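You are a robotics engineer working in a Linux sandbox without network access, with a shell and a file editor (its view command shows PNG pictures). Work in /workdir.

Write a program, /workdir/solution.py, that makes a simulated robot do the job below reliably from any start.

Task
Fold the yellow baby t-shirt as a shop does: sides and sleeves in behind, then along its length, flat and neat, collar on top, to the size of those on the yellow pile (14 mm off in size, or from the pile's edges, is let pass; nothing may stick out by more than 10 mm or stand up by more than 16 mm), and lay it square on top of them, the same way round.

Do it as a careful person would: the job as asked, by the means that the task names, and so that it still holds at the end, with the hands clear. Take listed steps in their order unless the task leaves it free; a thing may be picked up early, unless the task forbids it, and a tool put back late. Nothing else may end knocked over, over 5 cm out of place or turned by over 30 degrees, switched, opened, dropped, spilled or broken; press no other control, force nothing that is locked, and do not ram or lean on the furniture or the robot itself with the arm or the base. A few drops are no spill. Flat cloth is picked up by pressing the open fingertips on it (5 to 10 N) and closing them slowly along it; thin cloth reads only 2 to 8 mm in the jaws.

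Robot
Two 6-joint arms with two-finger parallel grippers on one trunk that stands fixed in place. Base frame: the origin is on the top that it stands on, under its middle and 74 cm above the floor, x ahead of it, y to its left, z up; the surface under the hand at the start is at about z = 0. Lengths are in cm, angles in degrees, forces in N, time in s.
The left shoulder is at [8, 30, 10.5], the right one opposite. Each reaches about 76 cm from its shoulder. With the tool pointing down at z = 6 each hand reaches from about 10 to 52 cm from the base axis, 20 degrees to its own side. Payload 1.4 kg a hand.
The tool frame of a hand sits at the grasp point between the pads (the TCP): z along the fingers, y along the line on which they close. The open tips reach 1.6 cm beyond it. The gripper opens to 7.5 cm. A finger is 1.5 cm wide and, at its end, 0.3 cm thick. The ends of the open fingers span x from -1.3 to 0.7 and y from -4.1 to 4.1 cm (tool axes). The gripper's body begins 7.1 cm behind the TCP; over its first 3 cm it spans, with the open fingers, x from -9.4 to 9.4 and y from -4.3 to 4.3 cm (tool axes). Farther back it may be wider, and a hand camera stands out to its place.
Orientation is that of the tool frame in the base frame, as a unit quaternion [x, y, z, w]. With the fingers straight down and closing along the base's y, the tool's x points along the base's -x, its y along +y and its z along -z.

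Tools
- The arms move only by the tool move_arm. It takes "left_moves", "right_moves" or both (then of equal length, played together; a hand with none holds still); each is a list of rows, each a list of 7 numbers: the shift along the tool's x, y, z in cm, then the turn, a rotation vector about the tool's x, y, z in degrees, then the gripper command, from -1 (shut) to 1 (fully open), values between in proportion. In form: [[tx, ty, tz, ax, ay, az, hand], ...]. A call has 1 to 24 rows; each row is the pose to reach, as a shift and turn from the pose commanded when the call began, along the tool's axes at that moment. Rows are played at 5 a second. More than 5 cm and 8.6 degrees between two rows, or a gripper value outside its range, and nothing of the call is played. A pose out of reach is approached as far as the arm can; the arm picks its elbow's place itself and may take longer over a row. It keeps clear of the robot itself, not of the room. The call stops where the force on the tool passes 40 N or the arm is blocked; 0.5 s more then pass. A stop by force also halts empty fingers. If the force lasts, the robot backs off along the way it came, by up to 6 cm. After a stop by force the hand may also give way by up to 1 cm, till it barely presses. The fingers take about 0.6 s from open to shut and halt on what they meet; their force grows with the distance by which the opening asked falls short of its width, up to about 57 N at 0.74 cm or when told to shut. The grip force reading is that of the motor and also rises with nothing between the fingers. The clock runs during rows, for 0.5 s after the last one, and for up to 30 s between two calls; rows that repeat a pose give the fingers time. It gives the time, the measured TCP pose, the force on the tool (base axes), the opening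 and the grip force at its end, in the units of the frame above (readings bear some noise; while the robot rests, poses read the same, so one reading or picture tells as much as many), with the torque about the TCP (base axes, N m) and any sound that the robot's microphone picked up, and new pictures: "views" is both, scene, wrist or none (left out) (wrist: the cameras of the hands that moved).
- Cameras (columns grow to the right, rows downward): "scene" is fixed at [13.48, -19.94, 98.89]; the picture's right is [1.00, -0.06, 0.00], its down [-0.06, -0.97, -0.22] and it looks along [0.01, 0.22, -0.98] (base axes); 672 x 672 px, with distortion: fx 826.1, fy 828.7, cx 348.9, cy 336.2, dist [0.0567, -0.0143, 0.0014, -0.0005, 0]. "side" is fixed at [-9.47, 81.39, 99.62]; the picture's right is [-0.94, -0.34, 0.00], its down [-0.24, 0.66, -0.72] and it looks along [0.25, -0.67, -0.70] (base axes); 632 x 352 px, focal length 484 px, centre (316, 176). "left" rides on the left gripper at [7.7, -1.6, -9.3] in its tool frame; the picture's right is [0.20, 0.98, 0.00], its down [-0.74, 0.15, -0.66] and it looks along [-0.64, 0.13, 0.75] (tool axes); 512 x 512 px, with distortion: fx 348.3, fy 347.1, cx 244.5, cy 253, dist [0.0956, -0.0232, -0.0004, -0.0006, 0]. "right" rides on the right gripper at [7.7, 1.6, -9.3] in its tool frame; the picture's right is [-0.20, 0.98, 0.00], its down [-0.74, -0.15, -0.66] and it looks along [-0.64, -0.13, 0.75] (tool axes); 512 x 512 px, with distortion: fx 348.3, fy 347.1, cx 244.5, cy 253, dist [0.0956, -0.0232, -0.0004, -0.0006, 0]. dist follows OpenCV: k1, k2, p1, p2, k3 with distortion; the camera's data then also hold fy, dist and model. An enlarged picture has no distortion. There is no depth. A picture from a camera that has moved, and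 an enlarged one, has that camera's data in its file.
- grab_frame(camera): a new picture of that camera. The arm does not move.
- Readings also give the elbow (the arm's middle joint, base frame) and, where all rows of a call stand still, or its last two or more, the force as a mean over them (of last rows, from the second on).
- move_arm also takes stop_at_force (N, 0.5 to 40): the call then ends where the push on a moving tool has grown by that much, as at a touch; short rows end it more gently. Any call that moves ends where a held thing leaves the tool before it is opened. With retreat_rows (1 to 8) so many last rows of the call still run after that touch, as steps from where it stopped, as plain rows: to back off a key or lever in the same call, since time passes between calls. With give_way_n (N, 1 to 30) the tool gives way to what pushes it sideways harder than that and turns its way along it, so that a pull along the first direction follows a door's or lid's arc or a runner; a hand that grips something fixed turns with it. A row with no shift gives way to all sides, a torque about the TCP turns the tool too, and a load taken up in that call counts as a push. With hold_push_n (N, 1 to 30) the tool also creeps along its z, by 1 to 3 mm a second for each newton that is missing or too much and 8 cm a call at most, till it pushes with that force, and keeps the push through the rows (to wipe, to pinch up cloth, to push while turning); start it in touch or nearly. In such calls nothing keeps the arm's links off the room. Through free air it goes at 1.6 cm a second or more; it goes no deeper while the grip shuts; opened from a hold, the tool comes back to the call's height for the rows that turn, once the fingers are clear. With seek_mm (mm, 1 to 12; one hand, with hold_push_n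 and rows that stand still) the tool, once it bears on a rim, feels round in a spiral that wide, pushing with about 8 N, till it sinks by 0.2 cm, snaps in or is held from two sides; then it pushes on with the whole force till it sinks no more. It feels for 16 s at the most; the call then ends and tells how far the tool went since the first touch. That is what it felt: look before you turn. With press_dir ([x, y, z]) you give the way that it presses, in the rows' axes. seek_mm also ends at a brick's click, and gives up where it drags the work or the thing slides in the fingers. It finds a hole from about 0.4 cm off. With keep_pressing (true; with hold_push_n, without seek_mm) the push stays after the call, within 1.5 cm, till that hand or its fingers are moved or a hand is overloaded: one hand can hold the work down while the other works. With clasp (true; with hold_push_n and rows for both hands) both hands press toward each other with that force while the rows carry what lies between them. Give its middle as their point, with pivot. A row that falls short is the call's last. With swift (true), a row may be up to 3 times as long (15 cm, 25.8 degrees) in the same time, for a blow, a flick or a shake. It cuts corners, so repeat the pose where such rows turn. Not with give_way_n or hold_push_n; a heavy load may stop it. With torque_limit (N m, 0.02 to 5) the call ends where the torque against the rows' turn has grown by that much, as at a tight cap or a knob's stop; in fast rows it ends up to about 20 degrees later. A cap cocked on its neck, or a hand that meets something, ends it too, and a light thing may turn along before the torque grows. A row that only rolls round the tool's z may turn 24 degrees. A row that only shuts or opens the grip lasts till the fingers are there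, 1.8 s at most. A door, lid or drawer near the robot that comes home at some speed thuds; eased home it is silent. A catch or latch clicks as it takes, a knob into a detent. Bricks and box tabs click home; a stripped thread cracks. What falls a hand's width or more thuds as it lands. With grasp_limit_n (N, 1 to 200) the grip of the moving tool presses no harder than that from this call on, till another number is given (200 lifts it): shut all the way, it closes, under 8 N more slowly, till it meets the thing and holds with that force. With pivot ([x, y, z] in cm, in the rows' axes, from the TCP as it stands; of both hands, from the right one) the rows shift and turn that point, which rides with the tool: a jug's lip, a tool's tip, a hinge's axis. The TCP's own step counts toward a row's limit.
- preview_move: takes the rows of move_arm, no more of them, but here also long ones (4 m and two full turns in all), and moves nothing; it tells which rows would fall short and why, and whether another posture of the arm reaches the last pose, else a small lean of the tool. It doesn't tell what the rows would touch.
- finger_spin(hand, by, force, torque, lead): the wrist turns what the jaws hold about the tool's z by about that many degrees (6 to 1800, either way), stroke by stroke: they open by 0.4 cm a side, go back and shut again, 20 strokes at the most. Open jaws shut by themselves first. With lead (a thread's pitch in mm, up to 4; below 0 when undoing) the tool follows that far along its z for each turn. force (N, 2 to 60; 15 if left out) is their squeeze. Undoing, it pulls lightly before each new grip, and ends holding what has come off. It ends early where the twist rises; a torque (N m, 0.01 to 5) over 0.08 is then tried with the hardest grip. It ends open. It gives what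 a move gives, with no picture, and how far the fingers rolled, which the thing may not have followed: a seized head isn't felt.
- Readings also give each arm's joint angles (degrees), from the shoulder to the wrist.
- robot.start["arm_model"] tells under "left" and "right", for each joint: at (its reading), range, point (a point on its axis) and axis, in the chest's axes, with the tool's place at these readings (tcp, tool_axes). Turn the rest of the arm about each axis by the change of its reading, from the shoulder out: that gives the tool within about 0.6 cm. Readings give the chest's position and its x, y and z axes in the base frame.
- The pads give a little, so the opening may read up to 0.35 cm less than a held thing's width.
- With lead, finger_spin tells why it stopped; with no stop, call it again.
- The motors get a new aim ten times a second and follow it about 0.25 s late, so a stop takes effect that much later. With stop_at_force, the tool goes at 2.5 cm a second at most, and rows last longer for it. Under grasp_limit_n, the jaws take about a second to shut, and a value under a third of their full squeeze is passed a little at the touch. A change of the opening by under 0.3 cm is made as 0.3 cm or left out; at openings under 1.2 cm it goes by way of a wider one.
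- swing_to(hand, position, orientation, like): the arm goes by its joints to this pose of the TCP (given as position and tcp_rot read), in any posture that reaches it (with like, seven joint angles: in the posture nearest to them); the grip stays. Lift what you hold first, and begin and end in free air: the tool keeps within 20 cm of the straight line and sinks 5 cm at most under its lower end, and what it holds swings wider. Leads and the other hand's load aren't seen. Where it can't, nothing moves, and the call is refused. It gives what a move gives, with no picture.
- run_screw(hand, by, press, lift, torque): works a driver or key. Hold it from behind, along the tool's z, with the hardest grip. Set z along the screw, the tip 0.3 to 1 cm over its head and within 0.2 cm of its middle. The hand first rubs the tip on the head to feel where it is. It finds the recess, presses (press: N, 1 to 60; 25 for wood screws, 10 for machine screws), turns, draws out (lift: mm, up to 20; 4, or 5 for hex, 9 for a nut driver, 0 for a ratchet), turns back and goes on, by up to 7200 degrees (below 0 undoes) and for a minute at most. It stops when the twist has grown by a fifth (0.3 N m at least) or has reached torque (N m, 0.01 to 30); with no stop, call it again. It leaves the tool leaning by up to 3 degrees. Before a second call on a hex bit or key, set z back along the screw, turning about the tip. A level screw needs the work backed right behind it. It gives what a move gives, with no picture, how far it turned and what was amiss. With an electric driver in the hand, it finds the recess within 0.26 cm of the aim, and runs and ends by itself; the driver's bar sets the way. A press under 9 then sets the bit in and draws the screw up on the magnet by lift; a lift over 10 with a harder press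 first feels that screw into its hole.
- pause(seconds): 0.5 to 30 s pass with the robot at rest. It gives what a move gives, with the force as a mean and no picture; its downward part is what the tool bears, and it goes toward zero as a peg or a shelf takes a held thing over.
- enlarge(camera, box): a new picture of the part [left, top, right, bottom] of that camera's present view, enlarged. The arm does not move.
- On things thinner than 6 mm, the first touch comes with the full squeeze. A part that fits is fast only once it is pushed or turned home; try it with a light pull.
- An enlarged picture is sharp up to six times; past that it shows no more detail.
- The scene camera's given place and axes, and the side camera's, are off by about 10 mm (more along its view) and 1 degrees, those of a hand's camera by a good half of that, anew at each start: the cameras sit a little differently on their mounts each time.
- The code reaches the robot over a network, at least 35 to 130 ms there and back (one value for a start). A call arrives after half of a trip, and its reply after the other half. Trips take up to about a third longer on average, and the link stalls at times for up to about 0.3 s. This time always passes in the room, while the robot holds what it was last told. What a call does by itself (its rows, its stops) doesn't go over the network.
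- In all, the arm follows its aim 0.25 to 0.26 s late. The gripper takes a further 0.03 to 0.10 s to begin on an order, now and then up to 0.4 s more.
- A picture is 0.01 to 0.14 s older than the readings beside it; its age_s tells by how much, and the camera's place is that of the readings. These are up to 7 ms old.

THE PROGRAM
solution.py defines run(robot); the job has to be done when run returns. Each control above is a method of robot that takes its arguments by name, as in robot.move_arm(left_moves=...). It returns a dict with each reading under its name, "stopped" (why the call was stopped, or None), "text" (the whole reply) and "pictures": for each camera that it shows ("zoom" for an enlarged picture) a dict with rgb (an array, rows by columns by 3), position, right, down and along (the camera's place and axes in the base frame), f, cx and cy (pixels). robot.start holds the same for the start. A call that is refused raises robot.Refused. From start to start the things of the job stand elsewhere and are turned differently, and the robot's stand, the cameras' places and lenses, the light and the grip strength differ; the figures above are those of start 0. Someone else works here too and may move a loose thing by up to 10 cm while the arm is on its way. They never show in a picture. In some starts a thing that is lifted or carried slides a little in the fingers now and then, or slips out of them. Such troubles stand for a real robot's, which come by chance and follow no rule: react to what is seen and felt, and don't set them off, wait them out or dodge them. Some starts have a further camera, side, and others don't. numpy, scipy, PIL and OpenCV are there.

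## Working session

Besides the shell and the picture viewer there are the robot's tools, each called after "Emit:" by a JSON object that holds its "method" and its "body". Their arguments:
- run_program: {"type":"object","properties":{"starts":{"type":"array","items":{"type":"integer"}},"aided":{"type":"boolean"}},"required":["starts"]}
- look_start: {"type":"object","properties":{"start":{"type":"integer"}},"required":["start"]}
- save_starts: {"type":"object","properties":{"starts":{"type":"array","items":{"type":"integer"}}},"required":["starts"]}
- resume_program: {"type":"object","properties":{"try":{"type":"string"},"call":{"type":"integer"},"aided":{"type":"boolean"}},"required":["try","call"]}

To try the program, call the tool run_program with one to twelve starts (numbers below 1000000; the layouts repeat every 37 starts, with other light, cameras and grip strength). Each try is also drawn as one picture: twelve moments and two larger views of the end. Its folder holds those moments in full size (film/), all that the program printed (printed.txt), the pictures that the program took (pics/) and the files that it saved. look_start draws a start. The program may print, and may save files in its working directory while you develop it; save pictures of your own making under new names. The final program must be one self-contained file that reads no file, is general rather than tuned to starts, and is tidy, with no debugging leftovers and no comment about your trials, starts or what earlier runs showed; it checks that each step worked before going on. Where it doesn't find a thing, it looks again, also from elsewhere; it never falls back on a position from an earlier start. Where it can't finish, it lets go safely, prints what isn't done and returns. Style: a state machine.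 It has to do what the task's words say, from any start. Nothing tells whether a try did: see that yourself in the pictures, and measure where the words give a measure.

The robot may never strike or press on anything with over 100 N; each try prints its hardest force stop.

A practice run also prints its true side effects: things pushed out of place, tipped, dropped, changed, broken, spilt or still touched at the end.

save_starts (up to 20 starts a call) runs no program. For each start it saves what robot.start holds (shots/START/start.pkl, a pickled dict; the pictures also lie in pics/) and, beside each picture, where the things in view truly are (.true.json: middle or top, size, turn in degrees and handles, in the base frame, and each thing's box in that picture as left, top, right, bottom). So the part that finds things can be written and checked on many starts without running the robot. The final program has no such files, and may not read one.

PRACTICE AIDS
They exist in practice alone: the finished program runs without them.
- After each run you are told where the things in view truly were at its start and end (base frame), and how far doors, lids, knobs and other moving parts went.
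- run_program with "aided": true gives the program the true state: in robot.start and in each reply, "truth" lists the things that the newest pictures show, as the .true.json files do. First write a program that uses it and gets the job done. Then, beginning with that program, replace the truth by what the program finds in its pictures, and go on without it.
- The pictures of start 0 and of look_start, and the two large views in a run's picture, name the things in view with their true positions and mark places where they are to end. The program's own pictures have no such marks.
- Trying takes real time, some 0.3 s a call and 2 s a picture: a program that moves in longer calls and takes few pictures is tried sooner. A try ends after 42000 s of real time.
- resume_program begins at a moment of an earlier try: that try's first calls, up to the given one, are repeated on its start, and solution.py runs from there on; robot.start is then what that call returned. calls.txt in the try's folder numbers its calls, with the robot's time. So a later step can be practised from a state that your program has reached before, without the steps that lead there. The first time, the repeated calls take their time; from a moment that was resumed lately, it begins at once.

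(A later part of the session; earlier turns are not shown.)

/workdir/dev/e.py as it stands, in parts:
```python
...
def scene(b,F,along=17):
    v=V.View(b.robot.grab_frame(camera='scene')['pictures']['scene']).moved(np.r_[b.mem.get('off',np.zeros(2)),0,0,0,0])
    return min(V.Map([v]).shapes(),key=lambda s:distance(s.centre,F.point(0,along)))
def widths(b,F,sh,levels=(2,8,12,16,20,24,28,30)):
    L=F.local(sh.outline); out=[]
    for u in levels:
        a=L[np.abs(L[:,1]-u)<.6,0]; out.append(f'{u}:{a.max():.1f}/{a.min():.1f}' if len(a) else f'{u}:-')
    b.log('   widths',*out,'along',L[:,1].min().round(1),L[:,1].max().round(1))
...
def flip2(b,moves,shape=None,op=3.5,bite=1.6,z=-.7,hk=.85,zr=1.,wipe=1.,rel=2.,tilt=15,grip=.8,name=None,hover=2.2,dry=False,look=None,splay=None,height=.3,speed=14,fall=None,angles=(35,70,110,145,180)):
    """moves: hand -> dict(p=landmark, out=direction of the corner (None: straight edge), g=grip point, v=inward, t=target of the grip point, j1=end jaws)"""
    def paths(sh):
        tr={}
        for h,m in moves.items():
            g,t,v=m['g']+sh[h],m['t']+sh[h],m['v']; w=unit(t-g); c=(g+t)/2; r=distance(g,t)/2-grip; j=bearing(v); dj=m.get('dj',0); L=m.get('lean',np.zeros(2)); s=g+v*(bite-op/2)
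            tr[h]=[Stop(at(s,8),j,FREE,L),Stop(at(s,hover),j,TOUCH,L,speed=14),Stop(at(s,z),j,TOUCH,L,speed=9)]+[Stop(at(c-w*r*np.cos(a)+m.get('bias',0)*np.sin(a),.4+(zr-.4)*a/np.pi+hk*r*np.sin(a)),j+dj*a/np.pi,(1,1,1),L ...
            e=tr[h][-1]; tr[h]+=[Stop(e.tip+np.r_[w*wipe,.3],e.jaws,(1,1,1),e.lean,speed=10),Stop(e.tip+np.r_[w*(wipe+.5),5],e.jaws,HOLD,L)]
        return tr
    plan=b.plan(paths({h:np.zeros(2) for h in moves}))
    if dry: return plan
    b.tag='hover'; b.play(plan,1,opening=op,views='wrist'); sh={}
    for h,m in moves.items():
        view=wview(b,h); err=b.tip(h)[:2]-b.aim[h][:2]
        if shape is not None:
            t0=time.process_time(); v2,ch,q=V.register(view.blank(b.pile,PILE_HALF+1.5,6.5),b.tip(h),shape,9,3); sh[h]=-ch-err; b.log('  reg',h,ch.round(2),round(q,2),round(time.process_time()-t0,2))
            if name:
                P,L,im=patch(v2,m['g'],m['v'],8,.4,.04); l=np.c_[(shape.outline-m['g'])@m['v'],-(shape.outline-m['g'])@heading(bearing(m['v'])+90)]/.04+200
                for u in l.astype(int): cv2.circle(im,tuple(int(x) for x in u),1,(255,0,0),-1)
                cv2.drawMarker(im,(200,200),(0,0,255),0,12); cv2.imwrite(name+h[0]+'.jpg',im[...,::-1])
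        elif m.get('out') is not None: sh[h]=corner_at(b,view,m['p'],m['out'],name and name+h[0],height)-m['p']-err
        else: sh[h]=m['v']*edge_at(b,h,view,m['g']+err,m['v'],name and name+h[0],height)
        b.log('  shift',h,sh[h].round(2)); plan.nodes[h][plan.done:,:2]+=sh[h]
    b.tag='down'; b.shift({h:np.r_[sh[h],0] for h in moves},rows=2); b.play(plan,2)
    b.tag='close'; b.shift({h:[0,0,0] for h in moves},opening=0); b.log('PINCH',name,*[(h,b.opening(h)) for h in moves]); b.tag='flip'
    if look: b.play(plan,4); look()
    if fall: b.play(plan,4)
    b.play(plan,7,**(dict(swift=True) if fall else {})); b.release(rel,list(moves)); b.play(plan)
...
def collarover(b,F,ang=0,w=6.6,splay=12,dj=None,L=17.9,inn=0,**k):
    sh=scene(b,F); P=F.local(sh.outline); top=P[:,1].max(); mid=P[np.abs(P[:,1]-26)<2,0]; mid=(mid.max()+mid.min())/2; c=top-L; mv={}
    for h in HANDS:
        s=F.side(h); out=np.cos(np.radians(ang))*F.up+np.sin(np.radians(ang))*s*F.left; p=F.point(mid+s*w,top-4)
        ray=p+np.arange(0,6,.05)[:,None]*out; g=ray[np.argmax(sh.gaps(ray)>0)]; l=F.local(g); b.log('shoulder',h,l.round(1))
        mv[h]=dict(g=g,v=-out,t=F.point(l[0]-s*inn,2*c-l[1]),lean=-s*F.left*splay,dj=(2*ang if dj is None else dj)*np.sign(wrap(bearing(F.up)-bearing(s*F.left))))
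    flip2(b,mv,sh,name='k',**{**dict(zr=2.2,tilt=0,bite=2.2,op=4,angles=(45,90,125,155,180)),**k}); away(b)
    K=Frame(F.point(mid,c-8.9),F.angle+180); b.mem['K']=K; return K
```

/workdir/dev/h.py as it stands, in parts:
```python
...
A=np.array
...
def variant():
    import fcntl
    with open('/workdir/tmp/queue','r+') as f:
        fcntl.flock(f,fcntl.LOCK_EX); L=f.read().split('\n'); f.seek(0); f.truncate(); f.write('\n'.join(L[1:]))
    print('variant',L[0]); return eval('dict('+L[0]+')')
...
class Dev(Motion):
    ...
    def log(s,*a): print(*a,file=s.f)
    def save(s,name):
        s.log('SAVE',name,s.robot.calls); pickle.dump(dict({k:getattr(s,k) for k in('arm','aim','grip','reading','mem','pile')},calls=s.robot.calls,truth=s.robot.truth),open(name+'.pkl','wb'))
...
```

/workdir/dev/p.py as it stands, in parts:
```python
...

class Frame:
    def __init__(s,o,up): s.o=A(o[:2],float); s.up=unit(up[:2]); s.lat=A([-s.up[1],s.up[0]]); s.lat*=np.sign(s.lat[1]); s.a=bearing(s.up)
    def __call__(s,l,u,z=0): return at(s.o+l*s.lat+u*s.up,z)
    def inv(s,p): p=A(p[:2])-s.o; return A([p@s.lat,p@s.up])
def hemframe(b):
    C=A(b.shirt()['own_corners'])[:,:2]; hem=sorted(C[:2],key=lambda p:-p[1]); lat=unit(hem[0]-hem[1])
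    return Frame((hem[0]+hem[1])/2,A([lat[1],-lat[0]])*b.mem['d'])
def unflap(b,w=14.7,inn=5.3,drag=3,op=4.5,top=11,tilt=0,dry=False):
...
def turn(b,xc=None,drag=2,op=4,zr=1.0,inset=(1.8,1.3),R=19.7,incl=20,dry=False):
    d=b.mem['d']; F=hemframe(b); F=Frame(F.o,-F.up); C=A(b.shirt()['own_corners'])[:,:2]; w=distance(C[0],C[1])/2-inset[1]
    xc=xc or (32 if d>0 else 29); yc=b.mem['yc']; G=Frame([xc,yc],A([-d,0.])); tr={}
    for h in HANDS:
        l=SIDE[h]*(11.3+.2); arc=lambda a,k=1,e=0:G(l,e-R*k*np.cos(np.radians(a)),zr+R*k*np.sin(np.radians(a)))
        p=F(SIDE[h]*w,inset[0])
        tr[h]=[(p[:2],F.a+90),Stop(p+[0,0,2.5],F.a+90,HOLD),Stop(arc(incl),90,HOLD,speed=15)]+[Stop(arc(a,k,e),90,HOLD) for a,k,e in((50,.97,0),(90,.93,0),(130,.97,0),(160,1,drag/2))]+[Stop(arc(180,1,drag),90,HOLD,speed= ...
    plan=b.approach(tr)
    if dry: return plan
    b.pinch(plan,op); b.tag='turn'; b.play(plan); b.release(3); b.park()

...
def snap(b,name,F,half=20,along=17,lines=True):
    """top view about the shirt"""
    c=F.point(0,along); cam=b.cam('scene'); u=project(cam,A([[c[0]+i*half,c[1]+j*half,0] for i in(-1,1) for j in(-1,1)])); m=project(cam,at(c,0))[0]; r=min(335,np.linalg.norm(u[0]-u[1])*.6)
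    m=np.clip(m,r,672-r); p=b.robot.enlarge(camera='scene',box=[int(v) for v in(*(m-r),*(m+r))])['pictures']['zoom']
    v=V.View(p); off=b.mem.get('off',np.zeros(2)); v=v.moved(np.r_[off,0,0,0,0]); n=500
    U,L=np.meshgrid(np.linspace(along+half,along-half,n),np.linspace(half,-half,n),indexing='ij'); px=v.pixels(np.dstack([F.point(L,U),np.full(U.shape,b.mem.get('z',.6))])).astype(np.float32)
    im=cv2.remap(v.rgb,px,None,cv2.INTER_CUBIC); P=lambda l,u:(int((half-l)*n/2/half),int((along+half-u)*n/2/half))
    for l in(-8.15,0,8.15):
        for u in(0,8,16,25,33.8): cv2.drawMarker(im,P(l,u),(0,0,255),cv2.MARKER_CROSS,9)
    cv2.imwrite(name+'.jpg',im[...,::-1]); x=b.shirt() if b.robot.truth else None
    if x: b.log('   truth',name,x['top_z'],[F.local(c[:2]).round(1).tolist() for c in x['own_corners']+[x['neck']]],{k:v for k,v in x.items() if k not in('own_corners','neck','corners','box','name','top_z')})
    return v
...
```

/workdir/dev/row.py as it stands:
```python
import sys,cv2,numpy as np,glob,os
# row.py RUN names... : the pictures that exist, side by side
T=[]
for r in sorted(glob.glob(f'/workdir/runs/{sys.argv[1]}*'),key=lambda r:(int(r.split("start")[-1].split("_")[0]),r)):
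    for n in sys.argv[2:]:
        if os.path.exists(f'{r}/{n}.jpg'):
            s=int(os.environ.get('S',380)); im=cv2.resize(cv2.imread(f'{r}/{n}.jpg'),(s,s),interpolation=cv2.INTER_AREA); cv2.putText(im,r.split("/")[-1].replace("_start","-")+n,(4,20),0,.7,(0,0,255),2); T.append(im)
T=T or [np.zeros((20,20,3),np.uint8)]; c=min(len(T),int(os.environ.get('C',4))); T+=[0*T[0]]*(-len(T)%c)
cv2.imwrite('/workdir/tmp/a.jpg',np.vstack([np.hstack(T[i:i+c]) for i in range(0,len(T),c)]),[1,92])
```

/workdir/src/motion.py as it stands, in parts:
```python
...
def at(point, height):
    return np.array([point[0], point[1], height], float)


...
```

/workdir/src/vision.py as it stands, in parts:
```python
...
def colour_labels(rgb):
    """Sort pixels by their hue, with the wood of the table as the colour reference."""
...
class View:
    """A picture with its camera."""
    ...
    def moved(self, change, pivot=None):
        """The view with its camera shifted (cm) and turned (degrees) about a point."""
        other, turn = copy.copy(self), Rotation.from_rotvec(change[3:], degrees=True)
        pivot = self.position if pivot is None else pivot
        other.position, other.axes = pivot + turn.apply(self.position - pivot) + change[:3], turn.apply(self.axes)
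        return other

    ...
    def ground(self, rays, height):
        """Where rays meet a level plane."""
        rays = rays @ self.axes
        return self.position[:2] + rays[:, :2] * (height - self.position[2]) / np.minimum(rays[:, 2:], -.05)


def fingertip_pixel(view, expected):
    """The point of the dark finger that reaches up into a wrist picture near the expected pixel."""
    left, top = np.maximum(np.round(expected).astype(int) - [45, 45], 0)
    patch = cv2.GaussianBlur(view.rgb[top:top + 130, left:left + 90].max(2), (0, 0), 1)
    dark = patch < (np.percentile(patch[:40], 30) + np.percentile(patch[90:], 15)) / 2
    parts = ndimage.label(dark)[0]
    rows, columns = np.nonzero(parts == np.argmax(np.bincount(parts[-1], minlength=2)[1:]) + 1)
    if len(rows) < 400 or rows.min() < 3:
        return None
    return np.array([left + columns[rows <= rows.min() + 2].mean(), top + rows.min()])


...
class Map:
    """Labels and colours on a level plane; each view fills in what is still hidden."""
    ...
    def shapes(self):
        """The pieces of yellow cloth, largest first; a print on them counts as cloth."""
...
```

```bash
cd /workdir && grep -hE "PINCH|truth |widths|TROUBLE|PILE|SAVE|reg|close" runs/06[1-4]_start0/log.txt; S=400 C=4 python3 dev/row.py '06[1-4]' b
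```

```text
  reg left [-0.15  0.64] 1.0 0.03
  reg right [-1.96  3.39] 0.46 0.05
TROUBLE stopped in row 2 (right hand): the force on the tool passed its limit at 40 N (the readings are from after the stop); the commanded pose is now the measured one []
  reg left [-0.06  0.85] 1.0 0.03
  reg right [-2.06  2.58] 0.39 0.04
close #49 t=103.7 w=38 | l [16.2 11.   0.4] d=[ 0.9 -0.6  1.1] [-90.   0. -12.] o=0.28 | r [16.8 -3.5 -0.3] d=[0.2 0.  0.4] [75.  8. 36.] o=0.0
PINCH k ('left', 0.28) ('right', 0.0)
  reg left [-0.28  0.57] 1.0 0.05
  reg right [-3.73  3.04] 0.61 0.06
close #49 t=105.8 w=48 | l [16.6 10.9  0.4] d=[ 0.9 -1.   1.1] [-135.    0.   -6.] o=0.3 | r [17.1 -5.3  0.2] d=[-1.4 -0.9  0.9] [135. -24.  30.] o=0.0
PINCH k ('left', 0.3) ('right', 0.0)
  reg left [0.12 0.59] 1.0 0.04
  reg right [-2.75  2.44] 0.61 0.05
close #50 t=107.2 w=43 | l [17.2 10.8  0.3] d=[ 0.7 -1.4  1. ] [-180.    0.    0.] o=0.33 | r [20.1 -2.6  0.6] d=[0.7 1.8 1.3] [165. -24.   8.] o=0.17
PINCH k ('left', 0.33) ('right', 0.17)
```

View /workdir/tmp/a.jpg

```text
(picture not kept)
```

```bash
cd /workdir && cat runs/061_start0/log.txt; python3 -c "
import cv2,glob,numpy as np,sys
sys.path.insert(0,'src'); import vision as V
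T=[]
for r in('061','064'):
  f=sorted(glob.glob(f'runs/{r}_start0/pics/*_right.png'))[-1]; im=cv2.imread(f); L=V.colour_labels(im[...,::-1]); T+=[cv2.resize(x,(400,400)) for x in(im,np.array([[0,0,0],[60,90,140],[0,255,255],[255,0,255],[128,128,128]],np.uint8)[L])]
cv2.imwrite('tmp/a.jpg',np.hstack(T))"
```

```text
shoulder left [-6.6 32.1]
shoulder right [ 6.6 32.7]
  plan cost=43.3 clash=-1.1 cpu=0.5
hover #46 t=100.7 w=7 | l [15.2 12.5  2.3] d=[-0.  -0.   0.1] [-90.   0. -12.] o=3.98 | r [14.5 -0.5  2.4] d=[-0.1  0.2  0.2] [75.  8. 36.] o=4.0
  mount left None
  reg left [-0.15  0.64] 1.0 0.03
  shift left [ 0.18 -0.6 ]
  mount right [ 0.32  0.34 -0.87]
  reg right [-1.96  3.39] 0.46 0.05
  shift right [ 2.02 -3.57]
down #47 t=101.8 w=9 | l [15.2 12.1  2.1] d=[-0.1  0.2 -0.1] [-90.   0. -12.] o=3.98 | r [16.6 -3.9  2.4] d=[0.  0.4 0.2] [75.  8. 36.] o=4.0
TROUBLE stopped in row 2 (right hand): the force on the tool passed its limit at 40 N (the readings are from after the stop); the commanded pose is now the measured one []
down #48 t=103.0 w=25 | l [15.5 11.7  0.6] d=[0. 0. 0.] [-90.   0. -13.] o=3.98 | r [16.6 -4.2 -0.2] d=[0. 0. 0.] [75.  8. 36.] o=4.0
```

View /workdir/tmp/a.jpg

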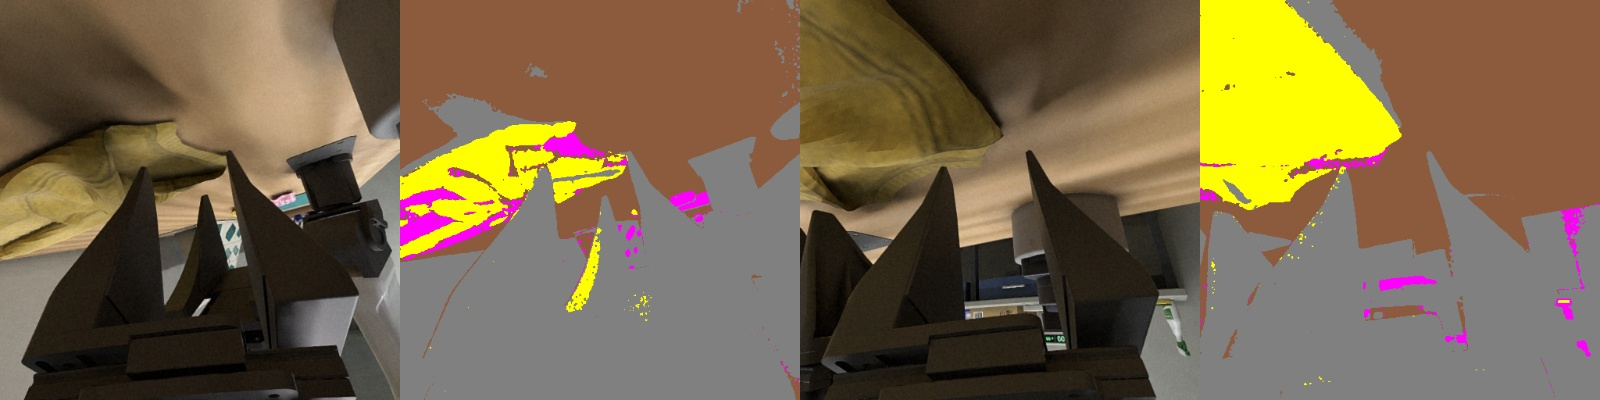

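```bash
cd /workdir
python3 - <<'EOF'
v=open('src/vision.py').read()
v=v.replace('''def fingertip_pixel(''','''class Calibration:
    """The scene camera's true place, from points that a wrist camera has also found."""

    def __init__(self, picture):
        self.given, self.rays, self.points, self.change = View(picture), [], [], np.zeros(6)
        self.given.rgb = self.given.labels = None

    def add(self, view, seen, true):
        local = (seen - view.position) @ view.axes.T
        self.rays.append(local / local[2])
        self.points.append(true)
        rays, points = np.array(self.rays), np.array(self.points)

        def misses(change):
            miss = self.given.moved(change).ground(rays, points[:, 2:]) - points[:, :2]
            return np.r_[np.arcsinh(miss.ravel() / .3), change / [1.2, 1.2, 3, 1.2, 1.2, 1.2]]

        self.change = optimize.least_squares(misses, self.change).x

    def view(self, picture):
        return View(picture).moved(self.change)


def fingertip_pixel(''')
open('src/vision.py','w').write(v)
p=open('dev/p.py').read()
p=p.replace("class Frame:\n","class Frame0:\n").replace("    return Frame((hem","    return Frame0((hem").replace("F=Frame(F.o,-F.up)","F=Frame0(F.o,-F.up)").replace("G=Frame([xc,yc]","G=Frame0([xc,yc]")
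p=p.replace("v=V.View(p); off=b.mem.get('off',np.zeros(2)); v=v.moved(np.r_[off,0,0,0,0]); n=500","v=V.View(p).moved(calib(b)); n=500")
p+='''
def calib(b): return b.mem['cal'] if 'cal' in b.mem else np.r_[b.mem.get('off',np.zeros(2)),0,0,0,0]
def handcal(b):
    pic=b.robot.grab_frame(camera='scene')['pictures']['scene']; C=V.Calibration(pic); v=V.View(pic).moved(np.r_[b.mem['off'],0,0,0,0])
    for p,d in(([45.3,18.4],[-.46,-.11]),([45.3,-6.5],[-.4,.76]),([22.5,26.2],[-.08,.09]),([22,-14],[-.3,1.72]),([15.2,12.5],[-.05,.62])): C.add(v,at(p,.4),at(A(p)-d,.4))
    b.mem['cal']=C.change; b.log('cal',C.change.round(2),(C.given.moved(C.change).ground(A(C.rays),.4)-A(C.points)[:,:2]).round(2).tolist())
'''
open('dev/p.py','w').write(p)
e=open('dev/e.py').read()
e=e.replace(".moved(np.r_[b.mem.get('off',np.zeros(2)),0,0,0,0])\n    return min(V.Map([v]).shapes()",".moved(calib(b))\n    return min(V.Map([v],b.mem.get('z',.4)).shapes()")
e=e.replace("        if shape is not None:\n            t0","        if shape is False: sh[h]=-err\n        elif shape is not None:\n            t0")
e=e.replace("flip2(b,mv,sh,name='k'","flip2(b,mv,False,name='k'")
open('dev/e.py','w').write(e)
EOF
cat > solution.py <<'EOF'
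import sys; sys.path.insert(0,'/workdir/dev')
from e import *
@safe
def run(robot):
    b=Dev(robot,'060_start0/s5'); F=b.mem['F']; k=variant(); handcal(b); b.mem['z']=.8; widths(b,F,scene(b,F))
    K=collarover(b,F,**k); b.mem['z']=1.8; snap(b,'b',K,14,0); widths(b,K,scene(b,K,0),(-7,-3,0,3,6)); b.save('s6')
EOF
printf "ang=0,splay=20\nang=90,w=5,splay=5,dj=140,inn=1.2\nang=90,w=5,splay=5,dj=0,inn=1.2\n" > tmp/queue
```

```text
(no output)
```

Emit:
{"method": "resume_program", "body": {"try": "060_start0", "call": 44, "aided": true}}

```text
start 0: the program ran to its end; ended at 114 s after 13 calls; force stops 0; side effects: none; picture: runs/065_start0/film.png
truly, at the start (base frame, cm): yellow baby t-shirt middle [20.5, 1.5, 1.7], its own corners (two of the hem, then the upper outer ends) [[21.0, 5.8, 0.2], [18.4, 2.6, 0.2], [28.9, -4.2, 0.2], [13.4, -1.0, 1.2]], the middle of its top edge [16.7, 9.4, 0.3], 35% lying open; folded baby t-shirt middle [22.5, -26.2, 5.0], turned -89.0 degrees; folded baby t-shirt middle [22.9, -26.9, 3.0], turned -88.0 degrees; folded baby t-shirt middle [23.2, -26.4, 1.0], turned -91.0 degrees; aloe sample pack middle [5.5, 54.5, 1.2], turned -86.0 degrees
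truly, at the end (base frame, cm): yellow baby t-shirt middle [37.8, 7.0, 1.6], its own corners (two of the hem, then the upper outer ends) [[48.3, 9.2, 0.7], [46.0, -0.5, 1.4], [34.6, 4.2, 0.4], [38.3, 5.1, 3.4]], the middle of its top edge [40.4, 11.2, 3.6], 31% lying open; folded baby t-shirt middle [22.5, -26.3, 5.0], turned -90.0 degrees; folded baby t-shirt middle [22.9, -26.9, 3.0], turned -88.0 degrees; folded baby t-shirt middle [23.2, -26.5, 1.0], turned -91.0 degrees; rose sample pack middle [15.0, 54.5, 1.2], turned -95.0 degrees; aloe sample pack middle [5.5, 54.5, 1.2], turned -86.0 degrees
truly, parts that move: teal sample box inner wall turns from 90 (shut) to 0 (open) degrees: -0 at the start, -0 to -0 on the way, -0 at the end; teal sample box front wall turns from 90 (shut) to 0 (open) degrees: -0 at the start, -0 to -0 on the way, -0 at the end
variant ang=0,splay=20
```

Emit:
{"method": "resume_program", "body": {"try": "060_start0", "call": 44, "aided": true}}

```text
start 0: the program ran to its end; ended at 119 s after 14 calls; force stops 0; side effects: none; picture: runs/066_start0/film.png
truly, at the start (base frame, cm): yellow baby t-shirt middle [20.5, 1.5, 1.7], its own corners (two of the hem, then the upper outer ends) [[21.0, 5.8, 0.2], [18.4, 2.6, 0.2], [28.9, -4.2, 0.2], [13.4, -1.0, 1.2]], the middle of its top edge [16.7, 9.4, 0.3], 35% lying open; folded baby t-shirt middle [22.5, -26.2, 5.0], turned -89.0 degrees; folded baby t-shirt middle [22.9, -26.9, 3.0], turned -88.0 degrees; folded baby t-shirt middle [23.2, -26.4, 1.0], turned -91.0 degrees; aloe sample pack middle [5.5, 54.5, 1.2], turned -86.0 degrees
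truly, at the end (base frame, cm): yellow baby t-shirt middle [37.0, 9.0, 1.8], its own corners (two of the hem, then the upper outer ends) [[49.1, 9.5, 0.7], [45.5, -0.5, 1.5], [30.4, 6.0, 1.7], [39.8, 9.3, 0.7]], the middle of its top edge [39.3, 5.4, 0.7], 33% lying open; folded baby t-shirt middle [22.5, -26.3, 5.0], turned -90.0 degrees; folded baby t-shirt middle [22.9, -26.9, 3.0], turned -88.0 degrees; folded baby t-shirt middle [23.2, -26.5, 1.0], turned -91.0 degrees; rose sample pack middle [15.0, 54.5, 1.2], turned -95.0 degrees
variant ang=90,w=5,splay=5,dj=140,inn=1.2
```

Emit:
{"method": "resume_program", "body": {"try": "060_start0", "call": 44, "aided": true}}

```text
start 0: the program ran to its end; ended at 118 s after 13 calls; force stops 0; side effects: none; picture: runs/067_start0/film.png
truly, at the start (base frame, cm): yellow baby t-shirt middle [20.5, 1.5, 1.7], its own corners (two of the hem, then the upper outer ends) [[21.0, 5.8, 0.2], [18.4, 2.6, 0.2], [28.9, -4.2, 0.2], [13.4, -1.0, 1.2]], the middle of its top edge [16.7, 9.4, 0.3], 35% lying open; folded baby t-shirt middle [22.5, -26.2, 5.0], turned -89.0 degrees; folded baby t-shirt middle [22.9, -26.9, 3.0], turned -88.0 degrees; folded baby t-shirt middle [23.2, -26.4, 1.0], turned -91.0 degrees; aloe sample pack middle [5.5, 54.5, 1.2], turned -86.0 degrees
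truly, at the end (base frame, cm): yellow baby t-shirt middle [41.9, 6.4, 1.6], its own corners (two of the hem, then the upper outer ends) [[48.9, 10.6, 0.7], [46.9, 0.1, 1.1], [43.0, 0.8, 1.0], [46.2, 3.0, 1.7]], the middle of its top edge [41.1, 5.2, 2.7], 25% lying open; folded baby t-shirt middle [22.5, -26.3, 5.0], turned -90.0 degrees; folded baby t-shirt middle [22.9, -26.9, 3.0], turned -88.0 degrees; folded baby t-shirt middle [23.2, -26.5, 1.0], turned -91.0 degrees; rose sample pack middle [15.0, 54.5, 1.2], turned -95.0 degrees
variant ang=90,w=5,splay=5,dj=0,inn=1.2
```

```bash
cd /workdir && head -4 runs/065_start0/log.txt; grep -hE "PINCH|truth |widths 1|widths -|TROUBLE|PILE|SAVE|close" runs/06[5-7]_start0/log.txt; S=400 C=4 python3 dev/row.py '06[5-7]' b
```

```text
cal [ 0.51 -0.65  1.76 -0.25 -0.83  0.2 ] [[0.08, -0.27], [0.27, 0.1], [-0.07, -0.16], [-0.14, 0.79], [-0.11, 0.09]]
   widths 2:9.1/-7.2 8:8.9/-7.2 12:8.8/-7.4 16:8.8/-7.4 20:9.0/-7.4 24:8.9/-7.4 28:9.0/-7.3 30:8.8/-6.7 along -0.7 34.6
shoulder left [-5.9 32.2]
shoulder right [ 7.3 32.8]
close #51 t=103.9 w=29 | l [16.1 10.5  0.5] d=[ 1.  -1.2  1.2] [-90.   0. -20.] o=0.25 | r [14.7 -1.6 -0.1] d=[0.1 0.1 0.6] [75. -0. 28.] o=0.0
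PINCH k ('left', 0.25) ('right', 0.0)
   truth b 6.0 [[4.0, 9.0], [-5.7, 6.7], [-1.0, -4.7], [-0.1, -1.0], [6.0, 1.1]] {'centre': [37.8, 7.0, 1.6], 'lies_open': 0.31}
   widths -7:7.0/-6.7 -3:10.4/-7.8 0:8.8/-8.5 3:7.8/-9.3 6:6.9/-9.8 along -10.9 9.8
SAVE s6 57
close #52 t=108.1 w=35 | l [16.9 11.5  0.4] d=[ 0.4 -0.7  1.1] [-180.    0.   -5.] o=0.33 | r [15.6 -4.3  0.3] d=[-0.8 -1.6  1. ] [165. -16.  13.] o=0.0
PINCH k ('left', 0.33) ('right', 0.0)
   truth b 6.4 [[4.3, 9.8], [-5.7, 6.2], [0.8, -8.9], [4.1, 0.5], [0.2, 0.0]] {'centre': [37.0, 9.0, 1.8], 'lies_open': 0.33}
   widths -7:9.9/-4.4 -3:13.1/-6.5 0:12.5/-7.9 3:11.4/-9.2 6:8.1/-8.8 along -11.7 10.6
SAVE s6 58
close #51 t=104.1 w=33 | l [16.7 11.2  0.3] d=[ 0.3 -0.9  1. ] [ 0.  0. -5.] o=0.35 | r [16.5 -2.3 -0. ] d=[0.1 0.5 0.7] [-15.  -0.   5.] o=0.17
PINCH k ('left', 0.35) ('right', 0.17)
   truth b 5.0 [[5.4, 9.6], [-5.1, 7.6], [-4.4, 3.7], [-2.2, 6.9], [-0.0, 1.8]] {'centre': [41.9, 6.4, 1.6], 'lies_open': 0.25}
   widths -7:- -3:9.8/-6.8 0:10.1/-7.5 3:9.3/-8.4 6:8.8/-9.1 along -6.1 10.1
SAVE s6 57
```

View /workdir/tmp/a.jpg

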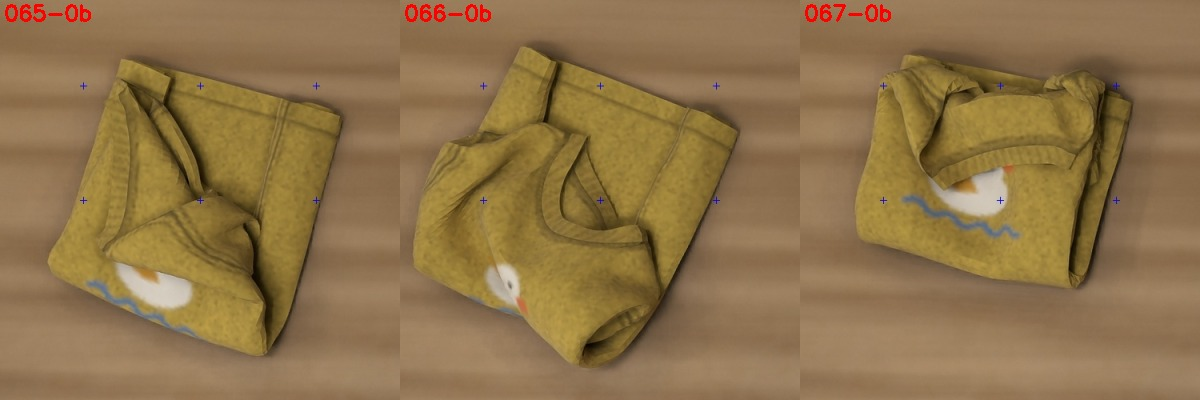

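```bash
cd /workdir && ls && wc -l src/* dev/* && cat solution.py
```

```text
dev
pics
runs
shots
solution.py
src
start0
tmp
      0 src/__pycache__
    359 src/motion.py
    348 src/vision.py
      0 dev/__pycache__
     15 dev/draw.py
    127 dev/e.py
     16 dev/grid.py
     72 dev/h.py
    129 dev/lib.py
    190 dev/mot.py
    305 dev/p.py
      9 dev/row.py
      7 dev/st.py
     78 dev/steps.py
     20 dev/tv.py
   1675 totalwc: src/__pycache__: Is a directory
wc: dev/__pycache__: Is a directory
```

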